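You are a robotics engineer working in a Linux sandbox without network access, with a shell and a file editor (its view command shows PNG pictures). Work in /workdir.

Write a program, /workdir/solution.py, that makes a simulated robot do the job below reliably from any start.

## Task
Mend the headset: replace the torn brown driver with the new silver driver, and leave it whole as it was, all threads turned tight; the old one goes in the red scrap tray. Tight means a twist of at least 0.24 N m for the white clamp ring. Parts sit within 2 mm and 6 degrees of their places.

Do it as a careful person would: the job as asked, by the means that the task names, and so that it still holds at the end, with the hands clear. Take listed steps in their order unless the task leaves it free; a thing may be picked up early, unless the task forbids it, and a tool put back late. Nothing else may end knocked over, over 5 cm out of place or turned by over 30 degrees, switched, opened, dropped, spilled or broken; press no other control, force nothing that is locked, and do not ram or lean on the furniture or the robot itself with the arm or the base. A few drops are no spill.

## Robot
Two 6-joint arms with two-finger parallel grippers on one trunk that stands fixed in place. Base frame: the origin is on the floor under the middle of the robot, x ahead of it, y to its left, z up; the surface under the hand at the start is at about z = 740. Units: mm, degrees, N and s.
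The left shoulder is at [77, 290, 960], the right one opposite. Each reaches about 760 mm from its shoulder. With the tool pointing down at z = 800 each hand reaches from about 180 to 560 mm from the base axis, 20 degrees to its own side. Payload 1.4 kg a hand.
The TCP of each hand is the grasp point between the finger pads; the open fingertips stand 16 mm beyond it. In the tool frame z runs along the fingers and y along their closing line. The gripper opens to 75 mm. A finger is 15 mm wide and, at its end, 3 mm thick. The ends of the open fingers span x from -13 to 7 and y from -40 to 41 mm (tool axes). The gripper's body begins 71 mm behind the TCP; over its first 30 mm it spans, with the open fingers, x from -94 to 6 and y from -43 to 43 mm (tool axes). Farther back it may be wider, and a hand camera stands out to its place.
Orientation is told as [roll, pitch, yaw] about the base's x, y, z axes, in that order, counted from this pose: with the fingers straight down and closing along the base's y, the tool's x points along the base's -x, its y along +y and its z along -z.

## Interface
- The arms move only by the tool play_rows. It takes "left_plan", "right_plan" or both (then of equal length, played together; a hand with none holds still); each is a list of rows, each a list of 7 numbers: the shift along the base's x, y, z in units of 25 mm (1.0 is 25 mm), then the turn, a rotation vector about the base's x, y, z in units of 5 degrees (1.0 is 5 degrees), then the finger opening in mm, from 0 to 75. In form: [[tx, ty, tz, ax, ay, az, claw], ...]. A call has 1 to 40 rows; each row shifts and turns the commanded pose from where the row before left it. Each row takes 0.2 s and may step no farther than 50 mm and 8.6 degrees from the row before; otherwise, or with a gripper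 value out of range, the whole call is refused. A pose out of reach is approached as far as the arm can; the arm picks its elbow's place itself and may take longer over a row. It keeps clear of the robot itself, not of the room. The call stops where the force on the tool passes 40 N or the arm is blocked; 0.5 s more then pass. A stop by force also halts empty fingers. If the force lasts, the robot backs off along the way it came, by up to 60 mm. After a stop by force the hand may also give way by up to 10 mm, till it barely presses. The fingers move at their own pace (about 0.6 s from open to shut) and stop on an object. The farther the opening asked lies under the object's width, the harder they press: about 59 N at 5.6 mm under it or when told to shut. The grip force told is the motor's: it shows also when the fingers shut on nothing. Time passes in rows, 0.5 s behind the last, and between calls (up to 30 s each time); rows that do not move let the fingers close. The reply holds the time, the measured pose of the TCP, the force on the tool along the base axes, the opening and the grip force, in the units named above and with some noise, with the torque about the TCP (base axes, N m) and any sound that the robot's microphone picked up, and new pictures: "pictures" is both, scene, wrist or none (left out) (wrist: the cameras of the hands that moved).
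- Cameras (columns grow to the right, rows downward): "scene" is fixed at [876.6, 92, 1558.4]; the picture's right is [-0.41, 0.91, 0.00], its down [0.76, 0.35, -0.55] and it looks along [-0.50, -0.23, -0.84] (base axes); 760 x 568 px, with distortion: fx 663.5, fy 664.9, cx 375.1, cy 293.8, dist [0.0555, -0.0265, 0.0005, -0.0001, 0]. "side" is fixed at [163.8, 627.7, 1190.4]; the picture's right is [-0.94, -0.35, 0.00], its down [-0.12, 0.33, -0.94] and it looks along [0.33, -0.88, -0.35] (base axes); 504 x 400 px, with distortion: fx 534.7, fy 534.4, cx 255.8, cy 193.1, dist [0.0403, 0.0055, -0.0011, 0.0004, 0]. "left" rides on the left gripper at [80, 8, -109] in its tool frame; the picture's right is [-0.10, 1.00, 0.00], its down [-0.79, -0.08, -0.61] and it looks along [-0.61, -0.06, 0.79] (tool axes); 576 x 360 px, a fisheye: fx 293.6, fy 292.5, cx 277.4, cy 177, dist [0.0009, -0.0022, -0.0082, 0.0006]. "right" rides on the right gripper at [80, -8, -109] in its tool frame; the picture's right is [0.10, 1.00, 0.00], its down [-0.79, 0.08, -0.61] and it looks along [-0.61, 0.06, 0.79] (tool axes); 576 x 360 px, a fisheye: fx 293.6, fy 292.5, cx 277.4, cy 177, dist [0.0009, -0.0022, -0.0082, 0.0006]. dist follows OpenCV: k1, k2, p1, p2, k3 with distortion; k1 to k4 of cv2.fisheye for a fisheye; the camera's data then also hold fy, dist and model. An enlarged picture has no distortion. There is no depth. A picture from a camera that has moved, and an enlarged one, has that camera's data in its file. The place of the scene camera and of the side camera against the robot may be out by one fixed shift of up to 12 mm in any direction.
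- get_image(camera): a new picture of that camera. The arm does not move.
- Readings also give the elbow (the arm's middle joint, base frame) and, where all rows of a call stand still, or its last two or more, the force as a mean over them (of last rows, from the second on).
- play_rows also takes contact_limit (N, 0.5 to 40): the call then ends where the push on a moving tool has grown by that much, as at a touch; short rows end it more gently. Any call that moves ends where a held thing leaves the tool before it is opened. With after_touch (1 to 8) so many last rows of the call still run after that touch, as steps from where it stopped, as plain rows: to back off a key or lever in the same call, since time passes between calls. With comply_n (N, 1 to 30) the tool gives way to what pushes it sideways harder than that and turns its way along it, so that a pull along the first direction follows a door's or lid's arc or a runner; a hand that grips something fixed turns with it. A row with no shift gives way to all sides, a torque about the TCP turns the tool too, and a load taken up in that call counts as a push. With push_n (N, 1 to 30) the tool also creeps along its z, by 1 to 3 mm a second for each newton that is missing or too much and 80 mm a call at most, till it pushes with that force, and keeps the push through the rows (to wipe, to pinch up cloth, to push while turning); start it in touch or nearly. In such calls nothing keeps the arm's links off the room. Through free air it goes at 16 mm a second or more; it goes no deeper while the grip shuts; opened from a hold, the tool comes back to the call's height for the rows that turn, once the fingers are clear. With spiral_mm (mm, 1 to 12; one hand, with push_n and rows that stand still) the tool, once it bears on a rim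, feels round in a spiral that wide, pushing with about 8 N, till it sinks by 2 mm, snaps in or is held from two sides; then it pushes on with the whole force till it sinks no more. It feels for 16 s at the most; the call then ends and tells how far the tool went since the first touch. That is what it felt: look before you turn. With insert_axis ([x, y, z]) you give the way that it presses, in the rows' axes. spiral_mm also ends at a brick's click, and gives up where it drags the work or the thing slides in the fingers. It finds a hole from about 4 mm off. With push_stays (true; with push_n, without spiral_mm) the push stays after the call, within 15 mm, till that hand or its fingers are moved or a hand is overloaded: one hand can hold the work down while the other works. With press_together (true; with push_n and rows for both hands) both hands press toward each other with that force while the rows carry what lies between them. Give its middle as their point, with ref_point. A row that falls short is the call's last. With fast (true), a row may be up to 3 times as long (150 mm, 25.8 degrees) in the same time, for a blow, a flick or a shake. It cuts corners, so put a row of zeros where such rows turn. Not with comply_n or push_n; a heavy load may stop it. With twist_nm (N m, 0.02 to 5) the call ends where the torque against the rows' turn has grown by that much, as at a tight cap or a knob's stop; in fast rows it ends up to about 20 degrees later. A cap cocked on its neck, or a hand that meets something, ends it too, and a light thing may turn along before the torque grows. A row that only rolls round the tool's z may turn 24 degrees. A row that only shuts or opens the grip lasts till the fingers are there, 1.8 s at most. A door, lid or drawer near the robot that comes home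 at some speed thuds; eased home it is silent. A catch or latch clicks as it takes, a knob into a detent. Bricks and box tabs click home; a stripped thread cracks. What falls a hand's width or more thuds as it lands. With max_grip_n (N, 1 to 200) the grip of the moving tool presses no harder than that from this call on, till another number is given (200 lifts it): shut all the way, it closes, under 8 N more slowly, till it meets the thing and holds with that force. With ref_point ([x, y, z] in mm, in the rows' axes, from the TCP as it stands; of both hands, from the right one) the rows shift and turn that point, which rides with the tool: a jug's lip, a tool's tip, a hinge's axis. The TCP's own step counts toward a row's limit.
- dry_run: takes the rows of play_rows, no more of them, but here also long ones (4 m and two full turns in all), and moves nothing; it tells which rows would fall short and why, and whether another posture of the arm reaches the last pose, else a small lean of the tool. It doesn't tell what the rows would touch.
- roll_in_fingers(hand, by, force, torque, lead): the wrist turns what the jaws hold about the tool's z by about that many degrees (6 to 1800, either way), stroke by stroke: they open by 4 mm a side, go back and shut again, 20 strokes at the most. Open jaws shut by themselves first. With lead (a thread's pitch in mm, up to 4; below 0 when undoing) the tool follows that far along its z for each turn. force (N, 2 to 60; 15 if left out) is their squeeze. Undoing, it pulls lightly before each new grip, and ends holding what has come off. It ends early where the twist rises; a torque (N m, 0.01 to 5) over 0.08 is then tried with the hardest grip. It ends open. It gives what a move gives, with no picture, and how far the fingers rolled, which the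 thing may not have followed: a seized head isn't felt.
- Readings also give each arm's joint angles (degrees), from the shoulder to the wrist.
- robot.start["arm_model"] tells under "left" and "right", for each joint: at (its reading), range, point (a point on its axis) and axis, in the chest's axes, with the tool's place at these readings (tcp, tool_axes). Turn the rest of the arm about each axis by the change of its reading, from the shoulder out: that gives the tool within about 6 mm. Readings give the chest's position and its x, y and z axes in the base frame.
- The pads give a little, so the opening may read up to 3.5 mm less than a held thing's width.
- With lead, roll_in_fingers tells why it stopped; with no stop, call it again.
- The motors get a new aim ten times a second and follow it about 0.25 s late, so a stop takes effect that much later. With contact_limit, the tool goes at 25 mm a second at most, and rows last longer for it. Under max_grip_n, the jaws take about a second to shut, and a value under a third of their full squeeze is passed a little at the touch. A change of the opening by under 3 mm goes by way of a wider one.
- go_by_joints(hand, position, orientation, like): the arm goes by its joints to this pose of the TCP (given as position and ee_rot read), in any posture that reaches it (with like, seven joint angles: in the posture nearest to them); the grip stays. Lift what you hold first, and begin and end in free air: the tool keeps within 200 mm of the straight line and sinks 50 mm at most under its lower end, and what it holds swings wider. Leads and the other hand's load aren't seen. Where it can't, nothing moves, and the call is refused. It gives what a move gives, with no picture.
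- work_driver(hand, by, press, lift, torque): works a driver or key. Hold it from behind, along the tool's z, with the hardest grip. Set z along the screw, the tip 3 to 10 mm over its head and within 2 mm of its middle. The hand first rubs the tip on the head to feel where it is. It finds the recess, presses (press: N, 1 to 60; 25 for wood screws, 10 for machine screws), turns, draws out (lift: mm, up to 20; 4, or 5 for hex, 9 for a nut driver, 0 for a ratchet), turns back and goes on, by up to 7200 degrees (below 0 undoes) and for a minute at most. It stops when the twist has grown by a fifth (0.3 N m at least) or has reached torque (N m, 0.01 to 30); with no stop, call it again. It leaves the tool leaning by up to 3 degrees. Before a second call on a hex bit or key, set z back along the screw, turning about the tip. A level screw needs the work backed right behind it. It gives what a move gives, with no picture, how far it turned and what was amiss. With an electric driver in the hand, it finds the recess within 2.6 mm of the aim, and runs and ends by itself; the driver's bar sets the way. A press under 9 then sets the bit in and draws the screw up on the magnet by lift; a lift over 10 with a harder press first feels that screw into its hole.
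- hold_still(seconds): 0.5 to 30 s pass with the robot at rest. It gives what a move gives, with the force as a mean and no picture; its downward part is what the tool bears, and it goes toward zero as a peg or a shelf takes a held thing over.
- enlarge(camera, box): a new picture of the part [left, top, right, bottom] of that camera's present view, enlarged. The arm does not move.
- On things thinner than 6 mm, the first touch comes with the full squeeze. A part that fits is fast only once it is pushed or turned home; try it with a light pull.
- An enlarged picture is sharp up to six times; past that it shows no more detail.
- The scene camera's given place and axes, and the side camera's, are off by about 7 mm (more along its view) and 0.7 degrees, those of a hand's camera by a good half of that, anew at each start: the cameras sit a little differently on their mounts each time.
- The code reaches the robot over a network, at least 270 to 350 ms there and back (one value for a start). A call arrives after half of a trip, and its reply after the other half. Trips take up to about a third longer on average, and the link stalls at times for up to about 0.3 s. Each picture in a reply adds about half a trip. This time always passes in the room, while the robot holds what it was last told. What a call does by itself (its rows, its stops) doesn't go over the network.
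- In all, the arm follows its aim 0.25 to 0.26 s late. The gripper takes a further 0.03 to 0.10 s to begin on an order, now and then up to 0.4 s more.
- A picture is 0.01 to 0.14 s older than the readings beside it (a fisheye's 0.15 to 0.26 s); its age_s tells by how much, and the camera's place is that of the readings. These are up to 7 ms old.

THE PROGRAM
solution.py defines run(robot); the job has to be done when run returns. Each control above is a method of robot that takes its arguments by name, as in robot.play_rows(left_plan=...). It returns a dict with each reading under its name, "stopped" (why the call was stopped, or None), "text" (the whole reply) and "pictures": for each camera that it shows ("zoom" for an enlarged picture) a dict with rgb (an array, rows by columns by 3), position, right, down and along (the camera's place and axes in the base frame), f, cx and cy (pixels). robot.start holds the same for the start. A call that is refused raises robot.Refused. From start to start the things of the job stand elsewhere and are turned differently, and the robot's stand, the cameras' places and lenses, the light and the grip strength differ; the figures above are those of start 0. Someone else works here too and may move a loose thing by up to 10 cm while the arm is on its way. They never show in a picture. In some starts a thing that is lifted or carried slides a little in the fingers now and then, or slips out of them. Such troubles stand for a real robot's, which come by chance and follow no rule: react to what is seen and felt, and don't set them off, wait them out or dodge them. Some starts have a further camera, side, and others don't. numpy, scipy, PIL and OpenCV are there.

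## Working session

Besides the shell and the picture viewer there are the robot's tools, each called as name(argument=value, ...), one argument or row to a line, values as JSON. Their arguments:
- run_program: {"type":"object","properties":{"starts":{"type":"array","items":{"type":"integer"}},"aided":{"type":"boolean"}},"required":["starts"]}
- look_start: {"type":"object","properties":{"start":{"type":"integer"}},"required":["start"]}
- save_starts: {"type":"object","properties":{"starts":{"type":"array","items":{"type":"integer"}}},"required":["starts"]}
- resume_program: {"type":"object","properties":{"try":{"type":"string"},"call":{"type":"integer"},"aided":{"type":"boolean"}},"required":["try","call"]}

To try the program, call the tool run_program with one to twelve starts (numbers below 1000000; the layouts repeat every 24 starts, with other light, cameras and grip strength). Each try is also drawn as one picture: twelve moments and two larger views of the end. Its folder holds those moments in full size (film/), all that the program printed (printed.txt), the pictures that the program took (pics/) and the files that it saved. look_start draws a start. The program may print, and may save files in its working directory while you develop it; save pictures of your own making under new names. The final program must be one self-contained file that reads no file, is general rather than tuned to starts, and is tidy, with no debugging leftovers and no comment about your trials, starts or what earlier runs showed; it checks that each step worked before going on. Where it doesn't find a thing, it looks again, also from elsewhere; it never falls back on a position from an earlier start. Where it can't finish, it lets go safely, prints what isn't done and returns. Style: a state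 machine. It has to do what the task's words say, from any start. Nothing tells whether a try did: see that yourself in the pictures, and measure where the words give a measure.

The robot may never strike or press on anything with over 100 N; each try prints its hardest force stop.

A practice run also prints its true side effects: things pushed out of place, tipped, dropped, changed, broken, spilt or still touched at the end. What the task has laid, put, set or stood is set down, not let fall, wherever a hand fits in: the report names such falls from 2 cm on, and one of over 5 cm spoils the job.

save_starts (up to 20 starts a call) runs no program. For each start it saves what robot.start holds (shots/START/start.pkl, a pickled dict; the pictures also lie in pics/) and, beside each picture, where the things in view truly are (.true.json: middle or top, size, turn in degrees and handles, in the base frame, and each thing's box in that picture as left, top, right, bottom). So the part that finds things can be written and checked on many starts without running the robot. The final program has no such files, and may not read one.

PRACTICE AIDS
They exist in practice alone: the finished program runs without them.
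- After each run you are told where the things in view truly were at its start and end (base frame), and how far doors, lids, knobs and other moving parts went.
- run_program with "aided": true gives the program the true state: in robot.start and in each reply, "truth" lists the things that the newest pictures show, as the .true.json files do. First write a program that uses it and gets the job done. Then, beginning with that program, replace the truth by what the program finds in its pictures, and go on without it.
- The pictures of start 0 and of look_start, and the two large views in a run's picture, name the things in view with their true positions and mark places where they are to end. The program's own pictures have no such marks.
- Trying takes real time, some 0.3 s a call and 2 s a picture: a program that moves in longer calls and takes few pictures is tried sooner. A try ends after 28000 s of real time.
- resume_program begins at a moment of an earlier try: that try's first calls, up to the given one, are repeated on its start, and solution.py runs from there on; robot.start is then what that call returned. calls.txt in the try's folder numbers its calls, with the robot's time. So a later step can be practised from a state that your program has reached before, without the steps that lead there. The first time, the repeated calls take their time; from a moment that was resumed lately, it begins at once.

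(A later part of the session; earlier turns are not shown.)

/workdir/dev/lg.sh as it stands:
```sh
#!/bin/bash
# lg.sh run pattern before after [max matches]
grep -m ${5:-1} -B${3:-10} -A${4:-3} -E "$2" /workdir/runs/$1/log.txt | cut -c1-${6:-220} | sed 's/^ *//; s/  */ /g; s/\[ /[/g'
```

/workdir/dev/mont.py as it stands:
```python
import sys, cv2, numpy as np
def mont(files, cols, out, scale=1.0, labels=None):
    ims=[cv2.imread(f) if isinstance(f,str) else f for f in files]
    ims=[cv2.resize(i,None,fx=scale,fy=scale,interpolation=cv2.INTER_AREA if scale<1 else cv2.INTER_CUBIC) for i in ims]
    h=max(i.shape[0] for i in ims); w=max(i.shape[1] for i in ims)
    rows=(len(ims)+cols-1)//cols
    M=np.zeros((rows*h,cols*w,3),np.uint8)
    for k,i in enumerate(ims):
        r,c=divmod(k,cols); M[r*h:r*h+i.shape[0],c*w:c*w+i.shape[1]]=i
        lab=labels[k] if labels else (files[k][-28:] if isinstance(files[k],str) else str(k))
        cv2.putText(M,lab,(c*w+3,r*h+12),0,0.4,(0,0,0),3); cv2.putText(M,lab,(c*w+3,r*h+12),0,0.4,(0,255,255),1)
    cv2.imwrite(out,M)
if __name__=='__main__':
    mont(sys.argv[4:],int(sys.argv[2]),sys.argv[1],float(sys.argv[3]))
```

```bash
cd /workdir/dev; cat src/b_hand.py; cat dbg.py
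```

```text
# ---------------------------------------------------------------- the hands

TIP = np.array([1.5, 0.0, 14.5])
WRIST_TO_TIP = 235.0
FULL_OPENING = 75.0
LEAST_TILT = 12
REST_HEIGHT = 215
ELBOW_ROOM = 215

# Corners of one finger in tool axes, with y counted from its gripping face.
FINGER_CORNERS = np.array([[6.99, 0, 14.68], [-4.14, 0, 14.46], [7.04, 2.83, 14.0], [7.24, 7.5, -12.94],
                           [7.59, 16.02, -34.02], [-28.53, 0, -14.37], [8, 24, -54], [-62, 0, -54]])
FINGER_EDGES = [(4, 3), (3, 2), (0, 1), (1, 5)]


def finger(side, opening):
    return (FINGER_CORNERS + [0, opening / 2, 0]) * [1, side, 1]


def fit_fingers(views, opening, change, windows):
    """How the camera must be nudged, in tool axes, for the fingers' edges to match these views."""
    points, directions, sides = [], [], []
    for side in (-1, 1):
        corners = finger(side, opening)
        for a, b in FINGER_EDGES:
            length = np.linalg.norm(corners[b] - corners[a])
            for share in np.linspace(0.1, 0.9, int(length)):
                points.append(corners[a] + share * (corners[b] - corners[a]))
                directions.append((corners[b] - corners[a]) / length)
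                sides.append([side])
    points, directions = np.array(points), np.array(directions)
    greys = [cv2.GaussianBlur(view.rgb.astype(np.float32).mean(2), (0, 0), 0.6) for view in views]
    doubt = np.array([0.17, 0.17, 0.17, 5, 5, 5])
    for window in windows:
        edges = []
        for view, grey in zip(views, greys):
            scale = view.focal[0] / 300
            pixels, _, normals = line_normals(view.nudged(change), points, directions)
            normals = normals * sides
            offsets = np.arange(-window * scale, window * scale + 0.01, 0.25)
            across = pixels[:, None] + offsets[:, None] * normals[:, None]
            peak = (sample(grey, across + 0.75 * normals[:, None]) - sample(grey, across - 0.75 * normals[:, None])).argmax(1)
            seen = pixels + offsets[peak, None] * normals
            inside, outside = sample(grey, seen - 3 * normals), sample(grey, seen + 3 * normals)
            found = (peak > 0) & (peak < len(offsets) - 1) & (inside > 0) & (outside > 1.8 * inside)
            edges.append((view, points[found], seen[found], normals[found] / scale ** 0.5))

        def residuals(change):
            misses = [((view.nudged(change).project(p) - seen) * normals).sum(1) for view, p, seen, normals in edges]
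            return np.r_[robust(np.concatenate(misses) / (0.15 * window)), change / doubt]

        change = least_squares(residuals, change, x_scale=[0.5, 0.5, 0.5, 1, 1, 1]).x
    return change


class Hand:
    """One arm, steered by the middle of its finger ends (the tip) in the mat's frame."""

    def __init__(self, robot, name, heard):
        self.robot, self.name, self.heard = robot, name, heard
        self.kinematics = Kinematics(robot.start, name)
        self.read(robot.start)
        self.aim_tcp, self.aim_tool = self.tcp, self.tool
        self.claw = FULL_OPENING
        self.grip = None
        self.reach_known = {}
        self.keep_off = None
        self.view = View(robot.start["pictures"][name])
        self.mat_colour = self.view.mat_colour
        self.mount_axes = self.tool.T @ self.view.axes
        self.mount_place = self.tool.T @ (self.view.position - self.tcp)

    def read(self, reply):
        self.tcp = np.array(reply[f"{self.name}_position"], float)
        self.tool = Rotation.from_euler("xyz", reply[f"{self.name}_ee_rot"], degrees=True).as_matrix() @ FINGERS_DOWN
        self.joints = [float(angle) for angle in reply[f"{self.name}_joint angles"]]
        self.twist = float(reply[f"{self.name}_wrist_torque"][2])
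        self.opening = float(reply[f"{self.name}_gripper_width"])
        self.listen(reply)

    def listen(self, reply):
        self.heard += str(reply.get("heard", "")).replace(",", " ").split()

    def set_mat(self, axes, origin):
        """Take the mat's pose in the base frame; looks correct what follows from it."""
        self.mat_axes, self.mat_origin = axes, origin
        self.skew, self.tip_fix = np.zeros(3), np.zeros(3)

    # The readings are off by a shift and by a skew at the wrist, which swings round with the arm.

    def swing(self, tip, axes):
        return rotation([0, 0, self.outward(tip - WRIST_TO_TIP * axes[:, 2])])

    def read_pose(self):
        return self.mat_axes.T @ (self.read_tip - self.mat_origin), self.mat_axes.T @ self.tool

    def pose(self):
        tip, axes = self.read_pose()
        skewed = rotation(self.swing(tip, axes) @ self.skew) @ axes
        return tip + WRIST_TO_TIP * (skewed - axes)[:, 2] + self.tip_fix, skewed

    def correct(self, tip, axes):
        """Take this as the true pose that goes with the present readings."""
        read_tip, read_axes = self.read_pose()
        self.skew = self.swing(read_tip, read_axes).T @ rotation_vector(axes @ read_axes.T)
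        self.tip_fix = self.tip_fix + tip - self.tip

    def readings_for(self, tip, axes):
        """The tip and the tool's axes, in the base frame, that the arm will read in this true pose."""
        tip = tip - self.tip_fix
        straight = rotation(-self.swing(tip, axes) @ self.skew) @ axes
        tip = tip + WRIST_TO_TIP * (straight - axes)[:, 2]
        return self.mat_axes @ tip + self.mat_origin, self.mat_axes @ straight

    @property
    def read_tip(self):
        return self.tcp + self.tool @ TIP

    @property
    def tip(self):
        return self.pose()[0]

    @property
    def axes(self):
        return self.pose()[1]

    @property
    def axes_fix(self):
        return self.axes @ self.tool.T

    @property
    def yaw(self):
        return heading(self.axes[:, 1]) - 90

    @property
    def ahead(self):
        """The level direction at right angles to the fingers' closing line."""
        return np.cross(self.axes[:, 1], UP)

    @property
    def pivot(self):
        """Where the arm's first axis stands."""
        return self.mat_axes.T @ (self.kinematics.points[0] - self.mat_origin)

    def outward(self, place):
        """The heading in which the arm reaches out to a place."""
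        return heading(at(place, 0) - self.pivot)

    def rest_pose(self):
        """Drawn back, up and to its own side, but not beyond the mat, which it overlooks from there."""
        outmost = heading(self.mat_axes[0]) + (20 if self.name == "left" else -20)
        for yaw in np.linspace(outmost, self.outward((0, 0)), 20):
            tip = at(self.pivot + 240 * rotation([0, 0, yaw])[:, 0], REST_HEIGHT)
            if abs(tip[1]) < MAT_HALF[1] - 55 and tip[0] < 40:
                break
        return tip, attitude(np.clip(heading(-tip), yaw - 30, yaw + 30), LEAST_TILT)

    def reaches(self, tip, yaw, tilt, headroom=60):
        tip, tool = self.readings_for(tip, attitude(yaw, tilt))
        return all(self.kinematics.reaches(tip - tool @ TIP + lift * UP, tool, bend) for lift, bend in ((0, 42), (headroom, 34)))

    def reaches_out(self, place, tilt):
        """Whether the arm can work at a place, clear of the other arm, with the tool leaning outward."""
        key = (round(apart(place, self.pivot) / 8), round(place[2] / 15), round(tilt))
        if key not in self.reach_known:
            self.reach_known[key] = self.reaches(place, self.outward(place), tilt)
        return self.reach_known[key] and apart(place, self.keep_off) > ELBOW_ROOM

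    def least_tilt(self, place):
        return next((tilt for tilt in range(LEAST_TILT, 46, 2) if self.reaches_out(place, tilt)), np.inf)

    # -- seeing

    def calibrate(self):
        """Find how the camera sits on its mount from the fingers' outlines."""
        wide = self.view.posed(self.mount_axes, self.mount_place)
        change = fit_fingers([wide], self.opening, np.zeros(6), (20, 12, 6, 3, 2))
        ends = [wide.nudged(change).project([2, side * (self.opening / 2 + 3), -3]) for side in (-1, 1)]
        close = [self.enlarge(end, 55).posed(self.mount_axes, self.mount_place) for end in ends]
        mounted = wide.nudged(fit_fingers(close, self.opening, change, (2, 1, 1)))
        self.mount_axes, self.mount_place = mounted.axes, mounted.position

    def enlarge(self, pixel, half):
        height, width = self.view.rgb.shape[:2]
        half = int(np.clip(half, 48, height // 2 - 1))
        x, y = np.clip(pixel, half, [width - half, height - half]).astype(int).tolist()
        reply = self.robot.enlarge(camera=self.name, box=[x - half, y - half, x + half, y + half])
        self.listen(reply)
        return View(reply["pictures"]["zoom"], self.mat_colour)

    def as_mounted(self, view):
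        """The view at the camera's present pose, with the fingers marked as hiding what is behind."""
        view = view.posed(self.axes @ self.mount_axes, self.tip + self.axes @ (self.mount_place - TIP))
        view.clear = np.ones_like(view.light)
        for side in (-1, 1):
            view.hide(self.tip + (finger(side, self.opening) - TIP) @ self.axes.T)
        view.clear = cv2.erode(view.clear, np.ones((5, 5)))
        return view

    def localise(self, view, doubt=28):
        """Correct the hand's pose by the mat in this view; tells whether that worked."""
        guess = self.as_mounted(view)
        fits = [fit_mat_grid(guess, (24, 12, 6, 3, 2))]
        if guess.position[2] > 230 or fits[0][1] < 80:
            by_outline = fit_mat_grid(fit_mat_outline(guess), (8, 5, 3, 2))
            fits.insert(int(by_outline[1] < 0.8 * fits[0][1]), by_outline)
        self.view = guess
        for fitted, agreeing in fits:
            axes = fitted.axes @ self.mount_axes.T
            tip = fitted.position - axes @ (self.mount_place - TIP)
            if agreeing >= 40 and np.linalg.norm(tip - self.tip) < doubt:
                self.correct(tip, axes)
                self.view = fitted
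                return True
        return False

    def look(self):
        """Localise by a new picture; as that is older than the readings, the arm has to stand still."""
        for _ in range(3):
            before = self.tcp
            reply = self.play([np.zeros(6)], pictures="wrist")
            if np.linalg.norm(self.tcp - before) < 1:
                break
        return self.localise(View(reply["pictures"][self.name], self.mat_colour))

    def zoom(self, point, radius):
        """An enlarged view of so many mm round a point, from the pose of the last look."""
        return self.as_mounted(self.enlarge(self.view.project(point), radius * self.view.pixels_per_mm(point)))

    # -- moving

    def play(self, steps, **options):
        """Play steps (shift in mm and turn in degrees, base axes) with the present claw order."""
        rows = [[*(step[:3] / 25).tolist(), *(step[3:] / 5).tolist(), float(self.claw)] for step in steps]
        reply = self.robot.play_rows(**{f"{self.name}_plan": rows}, **options)
        self.read(reply)
        shortfall = max(map(float, re.findall(r"short by ([\d.]+) mm", reply["text"])), default=0.0)
        if reply["stopped"] or shortfall > 2:
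            reason = reply["stopped"] or "out of reach"
            self.regain_aim()
            raise (GripLost if "left the tool" in reason else Setback)(f"the {self.name} arm was stopped: {reason}")
        return reply

    def regain_aim(self):
        """After a stop the commanded pose is unknown: command the pose that is read."""
        self.aim_tcp, self.aim_tool = self.tcp, self.tool
        angles = Rotation.from_matrix(self.tool @ FINGERS_DOWN).as_euler("xyz", degrees=True)
        try:
            self.read(self.robot.go_by_joints(hand=self.name, position=self.tcp.tolist(),
                                              orientation=angles.tolist(), like=self.joints))
        except self.robot.Refused:
            pass

    def nudge(self, shift, turn=(0, 0, 0), pace=20, rest=0):
        """Shift the commanded tip and turn the tool about it (mat axes), at pace mm a row at most."""
        shift, turn = self.mat_axes @ np.asarray(shift, float), self.axes_fix.T @ np.asarray(turn, float)
        count = int(max(1, np.ceil(np.linalg.norm(shift) / pace), np.ceil(np.linalg.norm(turn) / 6)))
        steps = []
        for _ in range(count):
            tool = rotation(turn / count) @ self.aim_tool
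            step = shift / count + (self.aim_tool - tool) @ TIP
            steps.append(np.r_[step, turn / count])
            self.aim_tcp, self.aim_tool = self.aim_tcp + step, tool
        steps += [np.zeros(6)] * rest
        for start in range(0, len(steps), 40):
            self.play(steps[start:start + 40])

    @property
    def lag(self):
        """How far the tip is read from where it is commanded."""
        return self.mat_axes.T @ (self.read_tip - self.aim_tcp - self.aim_tool @ TIP)

    def move(self, tip, axes, pace=20):
        """Command a pose outright; joint friction leaves the tip up to a centimetre off it."""
        tip, tool = self.readings_for(tip, axes)
        self.nudge(self.mat_axes.T @ (tip - self.aim_tcp - self.aim_tool @ TIP),
                   self.axes_fix @ rotation_vector(tool @ self.aim_tool.T), pace, rest=1)

    def relax(self, share=0.75):
        """Take back most of a command that lies under the hand, so that it neither pushes nor creeps."""
        if self.lag[2] > 2:
            self.nudge(share * self.lag, share * self.axes_fix @ rotation_vector(self.tool @ self.aim_tool.T))

    def settle(self):
        """Relax step by step, for as long as that leaves the hand at its height."""
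        height = self.tip[2]
        if self.lag[2] <= 2:
            self.nudge(1.5 * UP)
        for _ in range(4):
            if self.tip[2] < height + 0.35:
                self.relax(0.28)

    def ease_up(self, distance, until=lambda: False):
        """Rise by this much and little more."""
        height = self.tip[2] + distance
        for _ in range(15):
            if self.tip[2] < height and not until():
                self.nudge(np.clip(height - self.tip[2], 2, 5) * UP, pace=3)

    def rise_to(self, z, pace=10):
        for _ in range(5):
            if self.tip[2] > z - 2:
                return
            self.nudge((z - self.tip[2] + max(self.lag[2], 0) + 5) * UP, pace=pace)
        raise Setback(f"the {self.name} hand does not come up")

    def hover(self, tip, axes, clearance):
        """Travel with the tip over the height clearance, come down to this pose and look."""
        height = max(tip[2] + 16, clearance + 10)
        self.rise_to(clearance)
        self.move(at(tip, height), axes)
        self.nudge((tip[2] - 7 - height) * UP, pace=11, rest=1)
        if not self.look():
            self.nudge(15 * UP, rest=1)
            if not self.look():
                raise Setback(f"the {self.name} hand does not see the mat's grid")

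    def align(self, goal, axes):
        """Bring the tip over the goal and the tool to these axes."""
        for _ in range(4):
            miss, turn = at(goal - self.tip, 0), rotation_vector(axes @ self.axes.T)
            if apart(miss) < 2 and np.linalg.norm(turn[:2]) < 1.2 and abs(turn[2]) < 4:
                break
            self.nudge(0.8 * miss, 0.9 * turn, rest=1)

    def descend(self, goal, above=0.0, stall=12.0):
        """Step down to so far above the goal, steering sideways; False if something is in the way.

        Short steps, all downward, keep the joints' friction on one side, so that the tip lands
        within about a millimetre.
        """
        unanswered = 0.0
        for _ in range(40):
            miss, height = goal - self.tip, self.tip[2]
            left = -miss[2] - above
            if left < (0.6 if above == 0 else 1.5):
                return True
            if unanswered > max(stall, min(1.5 * left, 14)):
                break
            step = min(np.clip(0.35 * -miss[2], 2, 7), 0.8 * left)
            self.nudge([*np.clip(0.5 * miss[:2], -2, 2), -step])
            unanswered = unanswered + step if height - self.tip[2] < min(0.5, 0.3 * step) else 0.0
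        return False

    def centre(self, goal, tolerance):
        """Correct sideways until a look shows the tip over the goal."""
        for _ in range(4):
            if apart(goal, self.tip) < tolerance:
                return True
            for _ in range(4):
                self.nudge(at(np.clip(0.6 * (goal - self.tip), -2.5, 2.5), 0))
                if apart(goal, self.tip) < 0.7 * tolerance:
                    break
            self.look()
        return apart(goal, self.tip) < tolerance

    @property
    def holds(self):
        """Whether the part that was gripped still keeps the fingers apart."""
        return self.opening > self.grip.part.width - 6

    def open(self, width):
        self.claw = width
        self.play([np.zeros(6)] * 4)

    def shut(self, force):
        self.claw = 0
        self.play([np.zeros(6)] * 9, max_grip_n=force)

"""development hooks: log calls and keep the posed views"""
import pickle,numpy as np,cv2,time
np.set_printoptions(precision=1,suppress=True,linewidth=220)
class Count:
    def __init__(s,robot,n=0): s._r=robot; s.n=n; s.start=robot.start; s.Refused=robot.Refused; s.last=robot.start; s.truth={}
    def __getattr__(s,k):
        f=getattr(s._r,k)
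        def g(**a):
            s.n+=1; r=f(**a); s.last=r
            if 'heard' in r.get('text',''): print(f'    [{s.n}] HEARD',repr(r.get('heard')))
            if r.get('stopped'): print(f'    [{s.n}] STOPPED',r['stopped'])
            if 'reach' in r.get('text','') or r.get('stopped'): print('    TEXT',r['text'].replace('\n',' | ')[:1200])
            for t in r.get('truth') or []: s.truth[t['name']]=(s.n,t)
            return r
        return g
def keep(v,name,**extra):
    d={k:getattr(v,k) for k in ('focal','centre','fisheye','dist','axes','position','mat_colour')}; d.update(extra)
    d['png']=cv2.imencode('.png',v.rgb[:,:,::-1])[1]; d['clear']=cv2.imencode('.png',v.clear.astype(np.uint8))[1]; pickle.dump(d,open(name+'.pkl','wb'))
def load(sol,f):
    d=pickle.load(open(f,'rb')); A=d['axes']
    p=dict(rgb=cv2.imdecode(d['png'],1)[:,:,::-1].copy(),f=d['focal'][0],fy=d['focal'][1],cx=d['centre'][0],cy=d['centre'][1],model='fisheye' if d['fisheye'] else None,dist=d['dist'],right=A[:,0],down=A[:,1],along=A[:,2],position=d['position'])
    v=sol.View(p,d['mat_colour']); v.clear=cv2.imdecode(d['clear'],0).astype(np.float32); v.info={k:d[k] for k in d if k not in('png','clear')}; return v
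def install(sol,verbose=True):
    H=sol.Hand; look,zoom,desc,loc=H.look,H.zoom,H.descend,H.localise; grid=sol.fit_mat_grid; ns=[]
    def grid2(v,w): r=grid(v,w); ns.append(r[1]); return r
    def rp(s): return sol.Rotation.from_matrix(s.axes@sol.FINGERS_DOWN).as_euler('xyz',degrees=True)
    def loc2(s,v,**k):
        old=s.tip; ns.clear(); ok=loc(s,v,**k)
        if verbose or not ok: print(f"    [{s.robot.n}] look {s.name[0]} {'' if ok else 'FAILED'} tip={s.tip} rpy={rp(s)} jump={s.tip-old} n={ns} w={s.opening}")
        keep(s.view,f'v{s.robot.n:04d}w',tip=s.tip,tool=s.axes,opening=s.opening); return ok
    def zoom2(s,p,r):
        v=zoom(s,p,r); keep(v,f'v{s.robot.n:04d}z',tip=s.tip,tool=s.axes,opening=s.opening,point=np.array(p)); return v
    def desc2(s,g,*a,**k):
        n=s.robot.n; ok=desc(s,g,*a,**k)
        if verbose: print(f"    [{s.robot.n}] descend {a} {k} ok={ok} steps={s.robot.n-n} tip-goal={s.tip-g}")
        return ok
    shut=H.shut; fp=sol.fit_part; fc=sol.fit_cup
    def shut2(s,f):
        t=s.tip; shut(s,f); print(f"    [{s.robot.n}] shut {f} w={s.opening} moved={s.tip-t} lag={s.lag}")
    def fp2(v,part,g,*a,**k):
        r=fp(v,part,g,*a,**k)
        if len(a)<2: show('',part,g,r)
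        return r
    fs=sol.fit_stray
    def fs2(v,part,g,*a):
        t=time.time(); r=fs(v,part,g,*a); show(f'* {time.time()-t:.0f}s',part,g,r); return r
    sol.fit_stray=fs2; sol.Bench.close_on.__defaults__=(2.5,fp2)
    def show(tag,part,g,r):
        print(f"      fit{tag} {part.name}: guess={np.array(g)}",f"top={r.top} at_h={r.at_height(g[2])} lean={r.lean:.1f}{f'@{sol.heading(r.axis):.0f}'*(r.lean>4)} q={r.quality:.2f}" if r else None)
    def fc2(v,g):
        r=fc(v,g); print("      cup",r); return r
    stroke=sol.Bench.stroke
    def stroke2(s,d,step,done=lambda:False):
        tw=[]
        def done2(): tw.append(round(s.worker.twist,2)); return done()
        a=stroke(s,d,step,done2); print(f'    [{s.robot.n}] stroke {d} angle={a:.0f} twists={tw}'); return a
    sol.Bench.stroke=stroke2
    def look2(s):
        n=s.robot.n; r=look(s)
        if s.robot.n>n+1: print(f'    [{s.robot.n}] relook x{s.robot.n-n}')
        return r
    H.look=look2
    H.shut=shut2; sol.fit_part=fp2; sol.fit_cup=fc2
    H.localise,H.zoom,H.descend=loc2,zoom2,desc2; sol.fit_mat_grid=grid2
class Tee:
    """full log to a file; only the states and setbacks to the console"""
    def __init__(s,out,name): s.out=out; s.f=open(name,'w'); s.buf=''
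    def write(s,t):
        s.f.write(t); s.f.flush(); s.buf+=t
        while '\n' in s.buf:
            l,s.buf=s.buf.split('\n',1)
            if not l.startswith('    '): s.out.write(l+'\n')
    def flush(s): s.out.flush()
    def close(s): s.f.close()
STATES='recover get_bearings loosen_pad take_pad_off unscrew_ring take_ring_off take_grille_off take_old_driver_out scrap_old_driver check_tray fit_new_driver fit_grille set_ring_on tighten_ring undo_ring fit_pad'.split()
PARTS='PAD RING GRILLE OLD_DRIVER NEW_DRIVER'.split()
def save_job(sol,job,f):
    class P(pickle.Pickler):
        def persistent_id(s,o):
            if isinstance(o,Count): return 'robot'
            if isinstance(o,sol.Part): return next(k for k in PARTS if getattr(sol,k) is o)
            if isinstance(o,sol.View): return 'view'
    gb=job.__dict__.pop('get_bearings',None)
    P(open(f,'wb')).dump(job)
def load_job(sol,f,rb):
    class U(pickle.Unpickler):
        def persistent_load(s,k): return rb if k=='robot' else None if k=='view' else getattr(sol,k)
    job=U(open(f,'rb')).load()
    for h in job.hands: h.read(rb.start) if f'{h.name}_position' in rb.start else None
    return job
def hook_states(sol):
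    import functools
    def wrap(name):
        f=getattr(sol.Job,name)
        @functools.wraps(f)
        def g(s):
            save_job(sol,s,f'job_{s.robot.n:04d}_{name}.pk'); print(f'    == {name} at call {s.robot.n}, t={s.robot.last.get("t")}, real {time.strftime("%H:%M:%S")}'); return f(s)
        setattr(sol.Job,name,g)
    for n in STATES:
        if hasattr(sol.Job,n): wrap(n)
def main(sol,robot,resume=None,body=None):
    import sys,glob,traceback
    out=sys.stdout; sys.stdout=Tee(out,'log.txt'); install(sol); hook_states(sol)
    try:
        if resume is None: sol.run(Count(robot))
        else:
            f=glob.glob(f'/workdir/runs/{resume[0]}/job_{resume[1]:04d}_*.pk')[-1]; rb=Count(robot,resume[1]); job=load_job(sol,f,rb)
            if body: body(job)
            else: job.get_bearings=getattr(job,f.split('job_')[1][5:-3]); job.run()
    finally: sys.stdout.close(); sys.stdout=out

def inject(sol,p,seed=None):
    """practice only: let the held part go at a random point of a carry"""
    rng=np.random.default_rng(seed); play=sol.Hand.play
    def play2(s,steps,**o):
        if s.grip and s.claw==0 and len(steps)>=4 and sol.apart(np.sum(steps,0))>50 and rng.random()<p:
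            k=int(rng.integers(0,max(1,len(steps)-3))); st=steps[:k+4]; part=s.grip.part
            rows=[[*(x[:3]/25).tolist(),*(x[3:]/5).tolist(),0.0 if i<k else part.width+12] for i,x in enumerate(st)]
            s.read(s.robot.play_rows(**{f'{s.name}_plan':rows})); s.regain_aim(); s.claw=0
            r=play(s,[np.zeros(6)]*6,pictures='both')
            names={'ear pad':'pad','clamp ring':'ring','grille':'grille','torn driver':'driver','new driver':'driver'}
            print(f'  INJECTED drop of {part.name} in row {k}/{len(steps)} at call {s.robot.n}')
            for t in r.get('truth') or []:
                if names[part.name] in t['name']: print('    TRUTH',{k:v for k,v in t.items() if k not in('box','handles')})
            raise sol.GripLost('injected')
        return play(s,steps,**o)
    sol.Hand.play=play2
```

```bash
cd /workdir/runs; for r in 045_*; do echo "== $r"; grep -E "INJECTED|TRUTH|setback|Giving|mended|Not done" $r/log.txt | cut -c1-260 | awk '{ if ($0==p) {c++} else { if (c) print "   (x" c+1 ")"; c=0; print }; p=$0 } END { if (c) print "   (x" c+1 ")" }'; done
```

```text
== 045_start49
  INJECTED drop of torn driver in row 2/7 at call 339
    TRUTH {'name': 'new silver driver', 'centre': [484.0, -186.0, 760.0], 'size': [40.0, 40.0, 16.0], 'yaw': 64.0, 'tilt': 0, 'foot_top_z': [752.0, 768.0]}
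    TRUTH {'name': 'torn brown driver', 'centre': [430.0, 56.0, 760.0], 'size': [40.0, 40.0, 16.0], 'yaw': -37.0, 'tilt': 180, 'foot_top_z': [752.0, 768.0]}
  setback: injected
  setback: the torn driver is not to be seen
   (x10)
Giving up at: recover
Not done: take the torn driver out; put the torn driver in the tray; fit the new driver; fit the grille; tighten the clamp ring; fit the ear pad
== 045_start50
  INJECTED drop of grille in row 5/13 at call 289
    TRUTH {'name': 'copper grille', 'centre': [366.0, 208.0, 763.0], 'size': [45.0, 45.0, 6.0], 'yaw': -32.0, 'tilt': 22, 'foot_top_z': [749.0, 776.0]}
  setback: injected
  INJECTED drop of grille in row 4/13 at call 326
    TRUTH {'name': 'copper grille', 'centre': [336.0, 239.0, 766.0], 'size': [45.0, 45.0, 6.0], 'yaw': -50.0, 'tilt': 31, 'foot_top_z': [749.0, 783.0]}
  setback: injected
  setback: the left arm was stopped: out of reach
   (x9)
Giving up at: recover
Not done: take the torn driver out; put the torn driver in the tray; fit the new driver; fit the grille; tighten the clamp ring; fit the ear pad
== 045_start54
  INJECTED drop of ear pad in row 6/10 at call 78
    TRUTH {'name': 'grey ear pad', 'centre': [401.0, 249.0, 778.0], 'size': [95.0, 93.0, 29.0], 'yaw': -81.0, 'tilt': 14, 'foot_top_z': [751.0, 805.0]}
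  setback: injected
  INJECTED drop of torn driver in row 2/10 at call 430
    TRUTH {'name': 'new silver driver', 'centre': [502.0, -94.0, 760.0], 'size': [40.0, 40.0, 16.0], 'yaw': 55.0, 'tilt': 0, 'foot_top_z': [752.0, 768.0]}
    TRUTH {'name': 'torn brown driver', 'centre': [345.0, 0.0, 760.0], 'size': [40.0, 40.0, 16.0], 'yaw': -123.0, 'tilt': 0, 'foot_top_z': [752.0, 768.0]}
  setback: injected
  setback: the fingers sit too deep or too high on the driver
   (x3)
  INJECTED drop of new driver in row 6/11 at call 658
    TRUTH {'name': 'new silver driver', 'centre': [461.0, 121.0, 760.0], 'size': [40.0, 40.0, 16.0], 'yaw': 134.0, 'tilt': 0, 'foot_top_z': [752.0, 768.0]}
    TRUTH {'name': 'torn brown driver', 'centre': [397.0, -117.0, 764.0], 'size': [40.0, 40.0, 16.0], 'yaw': -141.0, 'tilt': 0, 'foot_top_z': [756.0, 772.0]}
  setback: injected
  setback: the new driver sat 1.8 mm and 0.2 degrees off its seat
  INJECTED drop of new driver in row 5/14 at call 810
    TRUTH {'name': 'new silver driver', 'centre': [461.0, 349.0, 760.0], 'size': [40.0, 40.0, 16.0], 'yaw': -143.0, 'tilt': 0, 'foot_top_z': [752.0, 768.0]}
    TRUTH {'name': 'torn brown driver', 'centre': [397.0, -117.0, 764.0], 'size': [40.0, 40.0, 16.0], 'yaw': -141.0, 'tilt': 0, 'foot_top_z': [756.0, 772.0]}
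  setback: injected
  INJECTED drop of grille in row 4/10 at call 917
    TRUTH {'name': 'copper grille', 'centre': [496.0, 297.0, 763.0], 'size': [45.0, 45.0, 6.0], 'yaw': -77.0, 'tilt': 22, 'foot_top_z': [749.0, 778.0]}
  setback: injected
  setback: the grille is not to be seen
   (x10)
Giving up at: recover
Not done: fit the grille; tighten the clamp ring; fit the ear pad
== 045_start56
  INJECTED drop of ear pad in row 1/10 at call 71
    TRUTH {'name': 'grey ear pad', 'centre': [438.0, 151.0, 799.0], 'size': [95.0, 93.0, 29.0], 'yaw': -91.0, 'tilt': 11, 'foot_top_z': [772.0, 826.0]}
  setback: injected
  INJECTED drop of new driver in row 2/10 at call 470
    TRUTH {'name': 'new silver driver', 'centre': [426.0, 6.0, 767.0], 'size': [40.0, 40.0, 16.0], 'yaw': 86.0, 'tilt': 49, 'foot_top_z': [745.0, 790.0]}
    TRUTH {'name': 'torn brown driver', 'centre': [347.0, -167.0, 764.0], 'size': [40.0, 40.0, 16.0], 'yaw': -132.0, 'tilt': 0, 'foot_top_z': [756.0, 772.0]}
  setback: injected
  setback: the new driver is not where it seemed to be
   (x4)
  setback: the fingers do not get round the new driver
The headset is mended.
== 045_start58
  INJECTED drop of clamp ring in row 2/13 at call 238
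    TRUTH {'name': 'white clamp ring', 'centre': [428.0, 207.0, 760.0], 'size': [54.0, 53.0, 15.0], 'yaw': 129.0, 'tilt': 180, 'foot_top_z': [752.0, 767.0]}
  setback: injected
  setback: the clamp ring is not where it seemed to be
  setback: the clamp ring is not to be seen
  setback: the clamp ring is not where it seemed to be
  setback: the clamp ring is not to be seen
   (x7)
Giving up at: recover
Not done: take the torn driver out; put the torn driver in the tray; fit the new driver; fit the grille; tighten the clamp ring; fit the ear pad
== 045_start59
  INJECTED drop of ear pad in row 1/10 at call 73
    TRUTH {'name': 'grey ear pad', 'centre': [435.0, 150.0, 799.0], 'size': [95.0, 93.0, 29.0], 'yaw': -91.0, 'tilt': 13, 'foot_top_z': [770.0, 827.0]}
  setback: injected
  INJECTED drop of torn driver in row 3/7 at call 389
    TRUTH {'name': 'new silver driver', 'centre': [528.0, -135.0, 760.0], 'size': [40.0, 40.0, 16.0], 'yaw': 113.0, 'tilt': 0, 'foot_top_z': [752.0, 768.0]}
    TRUTH {'name': 'torn brown driver', 'centre': [390.0, 101.0, 760.0], 'size': [40.0, 40.0, 16.0], 'yaw': -9.0, 'tilt': 180, 'foot_top_z': [752.0, 768.0]}
  setback: injected
  setback: the torn driver is not to be seen
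   (x10)
Giving up at: recover
Not done: take the torn driver out; put the torn driver in the tray; fit the new driver; fit the grille; tighten the clamp ring; fit the ear pad
== 045_start60
  INJECTED drop of clamp ring in row 1/12 at call 309
    TRUTH {'name': 'white clamp ring', 'centre': [533.0, 151.0, 794.0], 'size': [54.0, 53.0, 15.0], 'yaw': 45.0, 'tilt': 22, 'foot_top_z': [773.0, 815.0]}
  setback: injected
  setback: the fingers read 46.3 mm on the grille
  INJECTED drop of grille in row 6/10 at call 425
    TRUTH {'name': 'copper grille', 'centre': [542.0, 253.0, 763.0], 'size': [45.0, 45.0, 6.0], 'yaw': -75.0, 'tilt': 23, 'foot_top_z': [749.0, 778.0]}
  setback: injected
  INJECTED drop of grille in row 3/9 at call 493
    TRUTH {'name': 'copper grille', 'centre': [538.0, 276.0, 755.0], 'size': [45.0, 45.0, 6.0], 'yaw': -96.0, 'tilt': 0, 'foot_top_z': [752.0, 758.0]}
  setback: injected
  INJECTED drop of clamp ring in row 4/12 at call 802
    TRUTH {'name': 'white clamp ring', 'centre': [498.0, 240.0, 768.0], 'size': [54.0, 53.0, 15.0], 'yaw': 53.0, 'tilt': 20, 'foot_top_z': [748.0, 788.0]}
  setback: injected
The headset is mended.
== 045_start61
  INJECTED drop of ear pad in row 6/10 at call 76
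    TRUTH {'name': 'grey ear pad', 'centre': [403.0, 201.0, 778.0], 'size': [95.0, 93.0, 29.0], 'yaw': -85.0, 'tilt': 14, 'foot_top_z': [751.0, 804.0]}
  setback: injected
  INJECTED drop of ear pad in row 0/13 at call 116
    TRUTH {'name': 'grey ear pad', 'centre': [398.0, 203.0, 777.0], 'size': [95.0, 93.0, 29.0], 'yaw': -84.0, 'tilt': 14, 'foot_top_z': [750.0, 804.0]}
  setback: injected
  INJECTED drop of grille in row 1/10 at call 358
    TRUTH {'name': 'copper grille', 'centre': [493.0, 148.0, 792.0], 'size': [45.0, 45.0, 6.0], 'yaw': -88.0, 'tilt': 11, 'foot_top_z': [783.0, 801.0]}
  setback: injected
  INJECTED drop of grille in row 2/10 at call 406
    TRUTH {'name': 'copper grille', 'centre': [473.0, 210.0, 765.0], 'size': [45.0, 45.0, 6.0], 'yaw': -99.0, 'tilt': 28, 'foot_top_z': [751.0, 779.0]}
  setback: injected
  setback: the grille is not where it seemed to be
   (x6)
  setback: the grille has moved in the fingers
  setback: the grille is not where it seemed to be
   (x2)
Giving up at: recover
Not done: take the torn driver out; put the torn driver in the tray; fit the new driver; fit the grille; tighten the clamp ring; fit the ear pad
== 045_start63
  INJECTED drop of torn driver in row 3/7 at call 342
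    TRUTH {'name': 'new silver driver', 'centre': [506.0, -218.0, 760.0], 'size': [40.0, 40.0, 16.0], 'yaw': 143.0, 'tilt': 0, 'foot_top_z': [752.0, 768.0]}
    TRUTH {'name': 'torn brown driver', 'centre': [402.0, -7.0, 760.0], 'size': [40.0, 40.0, 16.0], 'yaw': -28.0, 'tilt': 180, 'foot_top_z': [752.0, 768.0]}
  setback: injected
  setback: the torn driver is not to be seen
   (x10)
Giving up at: recover
Not done: take the torn driver out; put the torn driver in the tray; fit the new driver; fit the grille; tighten the clamp ring; fit the ear pad
== 045_start65
  setback: the fingers read 46.3 mm on the grille
  INJECTED drop of grille in row 2/10 at call 322
    TRUTH {'name': 'copper grille', 'centre': [423.0, 160.0, 765.0], 'size': [45.0, 45.0, 6.0], 'yaw': -103.0, 'tilt': 28, 'foot_top_z': [750.0, 780.0]}
  setback: injected
  setback: the grille is not where it seemed to be
   (x10)
Giving up at: recover
Not done: take the torn driver out; put the torn driver in the tray; fit the new driver; fit the grille; tighten the clamp ring; fit the ear pad
== 045_start66
  INJECTED drop of ear pad in row 1/10 at call 77
    TRUTH {'name': 'grey ear pad', 'centre': [537.0, 100.0, 799.0], 'size': [95.0, 93.0, 29.0], 'yaw': -94.0, 'tilt': 12, 'foot_top_z': [771.0, 826.0]}
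  setback: injected
  setback: the left arm was stopped: out of reach
  setback: the ear pad is not where it seemed to be
  INJECTED drop of torn driver in row 4/13 at call 555
    TRUTH {'name': 'new silver driver', 'centre': [501.0, -106.0, 760.0], 'size': [40.0, 40.0, 16.0], 'yaw': -39.0, 'tilt': 0, 'foot_top_z': [752.0, 768.0]}
    TRUTH {'name': 'torn brown driver', 'centre': [471.0, -78.0, 760.0], 'size': [40.0, 40.0, 16.0], 'yaw': 162.0, 'tilt': 0, 'foot_top_z': [752.0, 768.0]}
  setback: injected
  INJECTED drop of torn driver in row 3/9 at call 607
    TRUTH {'name': 'new silver driver', 'centre': [501.0, -106.0, 760.0], 'size': [40.0, 40.0, 16.0], 'yaw': -39.0, 'tilt': 0, 'foot_top_z': [752.0, 768.0]}
    TRUTH {'name': 'torn brown driver', 'centre': [458.0, -129.0, 760.0], 'size': [40.0, 40.0, 16.0], 'yaw': 178.0, 'tilt': 0, 'foot_top_z': [752.0, 768.0]}
  setback: injected
  INJECTED drop of new driver in row 4/8 at call 714
    TRUTH {'name': 'new silver driver', 'centre': [429.0, -83.0, 760.0], 'size': [40.0, 40.0, 16.0], 'yaw': -26.0, 'tilt': 0, 'foot_top_z': [752.0, 768.0]}
    TRUTH {'name': 'torn brown driver', 'centre': [447.0, -215.0, 764.0], 'size': [40.0, 40.0, 16.0], 'yaw': 137.0, 'tilt': 0, 'foot_top_z': [756.0, 772.0]}
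  setback: injected
The headset is mended.
== 045_start69
  INJECTED drop of new driver in row 6/13 at call 491
    TRUTH {'name': 'new silver driver', 'centre': [424.0, 80.0, 760.0], 'size': [40.0, 40.0, 16.0], 'yaw': 165.0, 'tilt': 0, 'foot_top_z': [752.0, 768.0]}
    TRUTH {'name': 'torn brown driver', 'centre': [398.0, -167.0, 764.0], 'size': [40.0, 40.0, 16.0], 'yaw': -143.0, 'tilt': 0, 'foot_top_z': [756.0, 772.0]}
  setback: injected
  INJECTED drop of clamp ring in row 1/13 at call 666
    TRUTH {'name': 'white clamp ring', 'centre': [377.0, 321.0, 760.0], 'size': [54.0, 53.0, 15.0], 'yaw': 8.0, 'tilt': 0, 'foot_top_z': [752.0, 767.0]}
  setback: injected
The headset is mended.
```

```bash
cd /workdir/dev; ./lg.sh 045_start65 'INJECTED' 3 30 1 220; echo; ./lg.sh 045_start61 'INJECTED drop of grille in row 2' 0 40 1 220; cat vm.py
```

```text
fit grille: guess=[61.2 30.6 39.9] top=[61.2 30.5 40.3] at_h=[61.6 30.3 39.9] lean=0.4 q=1.00
[317] look l tip=[60.4 31.1 39.5] rpy=[-0.9 -12.6 -27.6] jump=[0.1 0.3 -0.6] n=[233] w=43.6
cup [61.6 29.9 -0.2]
INJECTED drop of grille in row 2/10 at call 322
TRUTH {'name': 'copper grille', 'centre': [423.0, 160.0, 765.0], 'size': [45.0, 45.0, 6.0], 'yaw': -103.0, 'tilt': 28, 'foot_top_z': [750.0, 780.0]}
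setback: injected
recover
== recover at call 322, t=492.2, real 03:14:05
[327] look l tip=[-91.8 322.1 214.8] rpy=[0.1 -12.3 -9.8] jump=[4.9 1.3 2.1] n=[410, 431] w=74.7
fit* 7s grille: guess=[20. 115. 39.9] top=[38.6 95.9 15.3] at_h=[19.7 116.2 39.9] lean=27.9@89 q=1.00
[331] look l tip=[41.3 97.7 51.5] rpy=[0.4 -12. -20.9] jump=[-1.5 2.2 -0.6] n=[324] w=58.3
fit* 5s grille: guess=[38.6 95.9 15.3] top=[38.8 96.4 15.3] at_h=[38.8 96.4 15.3] lean=28.1@89 q=1.00
[337] look l tip=[43.2 92.1 55.7] rpy=[1.6 -11.8 -91. ] jump=[2.6 -4.3 2. ] n=[125] w=58.3
fit* 8s grille: guess=[38.8 96.4 15.3] top=[38.4 95.9 15.7] at_h=[38.3 95.7 15.3] lean=29.5@89 q=0.89
[344] descend () {'above': 15.36} ok=True steps=5 tip-goal=[0.6 -0.8 16.2]
[345] look l tip=[38.5 92.2 25.6] rpy=[0.1 -12. -91.4] jump=[-0.3 -1.6 0. ] n=[103] w=58.3
fit* 6s grille: guess=[38.4 95.9 15.7] None
setback: the grille is not where it seemed to be
recover
== recover at call 346, t=None, real 03:15:46
[352] look l tip=[-98.6 320.7 208.9] rpy=[-1.1 -12.1 -10.4] jump=[2.4 3.6 -1.1] n=[394, 420] w=74.9
fit* 4s grille: guess=[92.5 -7.5 7.9] None
fit* 7s grille: guess=[17.5 117.5 39.9] top=[38.6 94.6 14. ] at_h=[17.9 116.5 39.9] lean=28.1@88 q=1.00
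[357] look l tip=[38.4 97.2 49.8] rpy=[0.6 -12. -21. ] jump=[-1.5 2.7 -0.7] n=[301] w=58.4
fit* 9s grille: guess=[38.6 94.6 14. ] top=[38.8 96.4 15.3] at_h=[39.7 96. 14. ] lean=28.0@89 q=1.00
[363] look l tip=[43.3 93.4 56. ] rpy=[1.6 -11.8 -90.9] jump=[2.6 -4.4 1.8] n=[128] w=58.4
fit* 9s grille: guess=[38.8 96.4 15.3] top=[38.3 96. 15.6] at_h=[38.3 95.8 15.3] lean=29.9@88 q=0.89
[370] descend () {'above': 15.36} ok=True steps=5 tip-goal=[0.2 -0.2 15.6]
[371] look l tip=[38.1 93.2 24.7] rpy=[0.2 -11.8 -91.4] jump=[-0.4 -1.1 -0.1] n=[100] w=58.4
fit* 6s grille: guess=[38.3 96. 15.6] None
setback: the grille is not where it seemed to be
recover
== recover at call 372, t=None, real 03:17:42
[378] look l tip=[-99.3 319.8 209.2] rpy=[-1. -12.2 -10.4] jump=[2.3 3.2 -0.9] n=[434, 434] w=74.5

INJECTED drop of grille in row 2/10 at call 406
TRUTH {'name': 'copper grille', 'centre': [473.0, 210.0, 765.0], 'size': [45.0, 45.0, 6.0], 'yaw': -99.0, 'tilt': 28, 'foot_top_z': [751.0, 779.0]}
setback: injected
recover
== recover at call 406, t=691.8, real 03:20:43
[411] look l tip=[-143.2 265. 214.9] rpy=[0.6 -12.6 -10.3] jump=[4.2 0.6 0.4] n=[522, 524] w=74.7
fit* 4s grille: guess=[40. 95. 7.9] None
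fit* 2s grille: guess=[-35. -120. 39.9] None
fit* 2s grille: guess=[-47.5 -197.5 39.9] None
fit* 4s grille: guess=[20. -152.5 23.9] None
[416] look r tip=[-148.3 -335.6 214.2] rpy=[-0.8 -11.9 49.1] jump=[-0.2 -0.1 -0.3] n=[311, 326] w=74.8
fit* 3s grille: guess=[22.5 -230. 7.9] None
fit* 4s grille: guess=[-45. -240. 39.9] None
fit* 5s grille: guess=[-32.5 -175. 39.9] None
fit* 5s grille: guess=[5. -182.5 39.9] None
[422] look l tip=[-4.4 154.4 140.2] rpy=[-0.7 -11.6 -3.8] jump=[-2.3 0. -0.3] n=[400, 403] w=74.7
fit* 10s grille: guess=[32.5 97.5 23.9] top=[38.8 96.8 15.1] at_h=[33.2 99.7 23.9] lean=28.2@90 q=1.00
[426] look l tip=[42.9 93.7 54.6] rpy=[-0.4 -12.5 -11. ] jump=[-0.4 -0.1 -0.1] n=[321] w=58.3
fit* 10s grille: guess=[38.8 96.8 15.1] top=[39. 96.5 15.6] at_h=[39.3 96.4 15.1] lean=28.2@90 q=1.00
[432] look l tip=[40.8 99.2 54. ] rpy=[1.2 -10.5 -91.4] jump=[0. 1.8 -0.6] n=[134] w=58.3
fit* 13s grille: guess=[39. 96.5 15.6] top=[38.5 95.7 15.7] at_h=[38.5 95.6 15.6] lean=26.9@85 q=0.74
[440] descend () {'above': 15.36} ok=True steps=5 tip-goal=[-0.6 0.3 14.4]
[441] look l tip=[37.5 92.9 23.6] rpy=[0.3 -12.4 -92. ] jump=[-0.4 -1.6 -0.2] n=[119] w=58.3
fit* 11s grille: guess=[38.5 95.7 15.7] None
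setback: the grille is not where it seemed to be
recover
== recover at call 442, t=None, real 03:23:50
[447] look l tip=[-145.6 263.2 214.8] rpy=[-0.6 -12.7 -10.6] jump=[4.2 1.2 0.4] n=[518, 518] w=75.1
fit* 5s grille: guess=[12.5 112.5 39.9] None
fit* 4s grille: guess=[-37.5 -132.5 39.9] None
fit* 4s grille: guess=[20. -155. 23.9] None
fit* 5s grille: guess=[-47.5 -197.5 39.9] None
[452] look r tip=[-148.3 -335.4 214. ] rpy=[-0.8 -12. 49.1] jump=[0. 0.1 -0.2] n=[306, 308] w=74.8
fit* 3s grille: guess=[22.5 -230. 7.9] None
fit* 3s grille: guess=[-45. -240. 39.9] None
fit* 5s grille: guess=[-32.5 -175. 39.9] None
fit* 5s grille: guess=[20. -167.5 23.9] None
[458] look l tip=[-4.7 155.8 143.2] rpy=[-0.7 -11.3 -3.8] jump=[-1.8 -0.3 -0.2] n=[401, 401] w=75.1
fit* 7s grille: guess=[85. 10. 7.9] None
fit* 9s grille: guess=[25. 102.5 39.9] top=[38.7 96.9 15. ] at_h=[22.8 105.1 39.9] lean=28.1@89 q=1.00
[463] look l tip=[40.5 95.4 54.2] rpy=[-0.3 -12.6 -11.1] jump=[-0.8 -0.1 0.1] n=[342] w=58.2
import sys,glob,pickle,cv2
from mont import mont
fs=[f for a in sys.argv[3:] for f in sorted(glob.glob('/workdir/runs/'+a+'.pkl'))]
mont([cv2.imdecode(pickle.load(open(f,'rb'))['png'],1) for f in fs],int(sys.argv[1]),'/workdir/dev/m.png',float(sys.argv[2]),[f[14:-4].replace('_start','s') for f in fs])
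```

```bash
cd /workdir/runs; grep -l -E "left the tool|has slipped" */log.txt */printed.txt 2>/dev/null | head -30; grep -h -B3 -E "left the tool|has slipped" 04[0-4]*/log.txt 03*/log.txt 2>/dev/null | cut -c1-200 | head -60
```

```text
037_start0/log.txt
040_start26/log.txt
040_start27/log.txt
040_start29/log.txt
040_start38/log.txt
043_start31/log.txt
043_start32/log.txt
022_start0/printed.txt
037_start0/printed.txt
040_start26/printed.txt
040_start27/printed.txt
040_start29/printed.txt
040_start38/printed.txt
043_start31/printed.txt
043_start32/printed.txt
    [269] look l  tip=[61.6 29.  49.3] rpy=[   0.5  -11.7 -149.6] jump=[0.1 0.4 0. ] n=[291] w=65.7
    [274] descend () {'stall': 4} ok=True steps=5 tip-goal=[-1.4  0.2  0.3]
    [276] shut 40 w=52.2 moved=[ 0.1 -0.3 -0.1] lag=[ 0.5 -0.2  0.8]
    [278] STOPPED stopped in row 14 (left hand): the held thing left the tool; the commanded pose is now the measured one
  setback: the left arm was stopped: stopped in row 14 (left hand): the held thing left the tool; the commanded pose is now the measured one
--
    [291] look l  tip=[60.5 30.6 49.2] rpy=[   0.3  -11.9 -150.2] jump=[-1.2 -0.6 -0.2] n=[308] w=66.2
    [296] descend () {'stall': 4} ok=True steps=5 tip-goal=[-0.4 -0.2  0.4]
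    [298] shut 40 w=52.6 moved=[ 0.2  0.1 -0.3] lag=[-0.1 -1.2  1.3]
    [300] STOPPED stopped in row 18 (left hand): the held thing left the tool; the commanded pose is now the measured one
  setback: the left arm was stopped: stopped in row 18 (left hand): the held thing left the tool; the commanded pose is now the measured one
--
    [313] look l  tip=[61.8 31.  49.6] rpy=[   0.3  -11.8 -149.9] jump=[-0.3  0.1 -0.1] n=[289] w=65.9
    [318] descend () {'stall': 4} ok=True steps=5 tip-goal=[-0.3  0.2  0.4]
    [320] shut 40 w=52.8 moved=[ 0.2 -0.7 -0.4] lag=[ 0.6 -1.   1.5]
    [322] STOPPED stopped in row 17 (left hand): the held thing left the tool; the commanded pose is now the measured one
  setback: the left arm was stopped: stopped in row 17 (left hand): the held thing left the tool; the commanded pose is now the measured one
--
    [335] look l  tip=[61.8 31.2 49.3] rpy=[  -0.1  -12.  -149.7] jump=[ 0.3  0.2 -0.1] n=[288] w=66.6
    [340] descend () {'stall': 4} ok=True steps=5 tip-goal=[-0.3 -0.2  0.3]
    [342] shut 40 w=52.5 moved=[ 0.2 -0.4 -0. ] lag=[ 0.9 -0.4  1.7]
    [344] STOPPED stopped in row 17 (left hand): the held thing left the tool; the commanded pose is now the measured one
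  setback: the left arm was stopped: stopped in row 17 (left hand): the held thing left the tool; the commanded pose is now the measured one
--
    [256] look l  tip=[62.5 27.8 50.2] rpy=[  1.2 -11.4 -92.6] jump=[-0.2 -0.6 -0.1] n=[138] w=66.0
    [259] descend () {'stall': 4} ok=True steps=3 tip-goal=[-2.9  0.  -0.5]
    [261] shut 40 w=52.6 moved=[ 2.  -0.2  0.2] lag=[ 0.9 -1.1  2.5]
    [263] STOPPED stopped in row 15 (left hand): the held thing left the tool; the commanded pose is now the measured one
  setback: the left arm was stopped: stopped in row 15 (left hand): the held thing left the tool; the commanded pose is now the measured one
--
    [277] look l  tip=[59.9 29.4 48.7] rpy=[ -0.1 -12.2 -92.8] jump=[ 0.1 -0.1 -0.3] n=[131] w=66.1
    [283] descend () {'stall': 4} ok=True steps=6 tip-goal=[-1.2 -0.3 -2.3]
    [285] shut 40 w=52.5 moved=[ 1.2 -0.2  0.3] lag=[1.6 0.2 1.9]
    [287] STOPPED stopped in row 15 (left hand): the held thing left the tool; the commanded pose is now the measured one
  setback: the left arm was stopped: stopped in row 15 (left hand): the held thing left the tool; the commanded pose is now the measured one
--
    [299] look l  tip=[62.3 30.1 49.4] rpy=[  0.8 -12.1 -92.4] jump=[0.3 0.5 0.1] n=[131] w=66.2
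    [304] descend () {'stall': 4} ok=True steps=5 tip-goal=[-0.5  0.6  0.5]
    [306] shut 40 w=51.7 moved=[ 0.  -0.5 -0.3] lag=[1. 0. 2.]
    [308] STOPPED stopped in row 16 (left hand): the held thing left the tool; the commanded pose is now the measured one
  setback: the left arm was stopped: stopped in row 16 (left hand): the held thing left the tool; the commanded pose is now the measured one
--
    [344] look l  tip=[62.7 25.6 47.6] rpy=[  0.4 -12.1 -99.8] jump=[-0.1 -0.7 -0.3] n=[134] w=65.9
    [349] descend () {'stall': 4} ok=True steps=5 tip-goal=[-0.8  1.  -0.7]
    [351] shut 40 w=53.0 moved=[ 0.9 -0.1 -0.9] lag=[-0.4 -0.9 -1. ]
    [353] STOPPED stopped in row 14 (left hand): the held thing left the tool; the commanded pose is now the measured one
  setback: the left arm was stopped: stopped in row 14 (left hand): the held thing left the tool; the commanded pose is now the measured one
--
    [368] look l  tip=[60.9 29.2 47.9] rpy=[ -0.3 -11.9 -99.4] jump=[ 0.2  0.1 -0.2] n=[129] w=66.4
    [373] descend () {'stall': 4} ok=True steps=5 tip-goal=[-0.2 -0.  -0.5]
    [375] shut 40 w=52.8 moved=[ 0.3  0.1 -0.1] lag=[1.3 0.6 1.6]
    [377] STOPPED stopped in row 17 (left hand): the held thing left the tool; the commanded pose is now the measured one
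  setback: the left arm was stopped: stopped in row 17 (left hand): the held thing left the tool; the commanded pose is now the measured one
--
      fit clamp ring: guess=[180. 115.  15.] None
  setback: the clamp ring is no longer where it was
    [950] look l  tip=[-92.8 114.3  36. ] rpy=[ -0.  -17.8 -21.5] jump=[2.8 1.7 0.3] n=[341] w=75.0
  setback: the clamp ring has slipped
    [954] look l  tip=[-86.6 104.4  36.5] rpy=[  0.1 -18.4 -22.1] jump=[-0.2  0.1 -0.2] n=[343] w=75.0
  setback: the clamp ring has slipped
```

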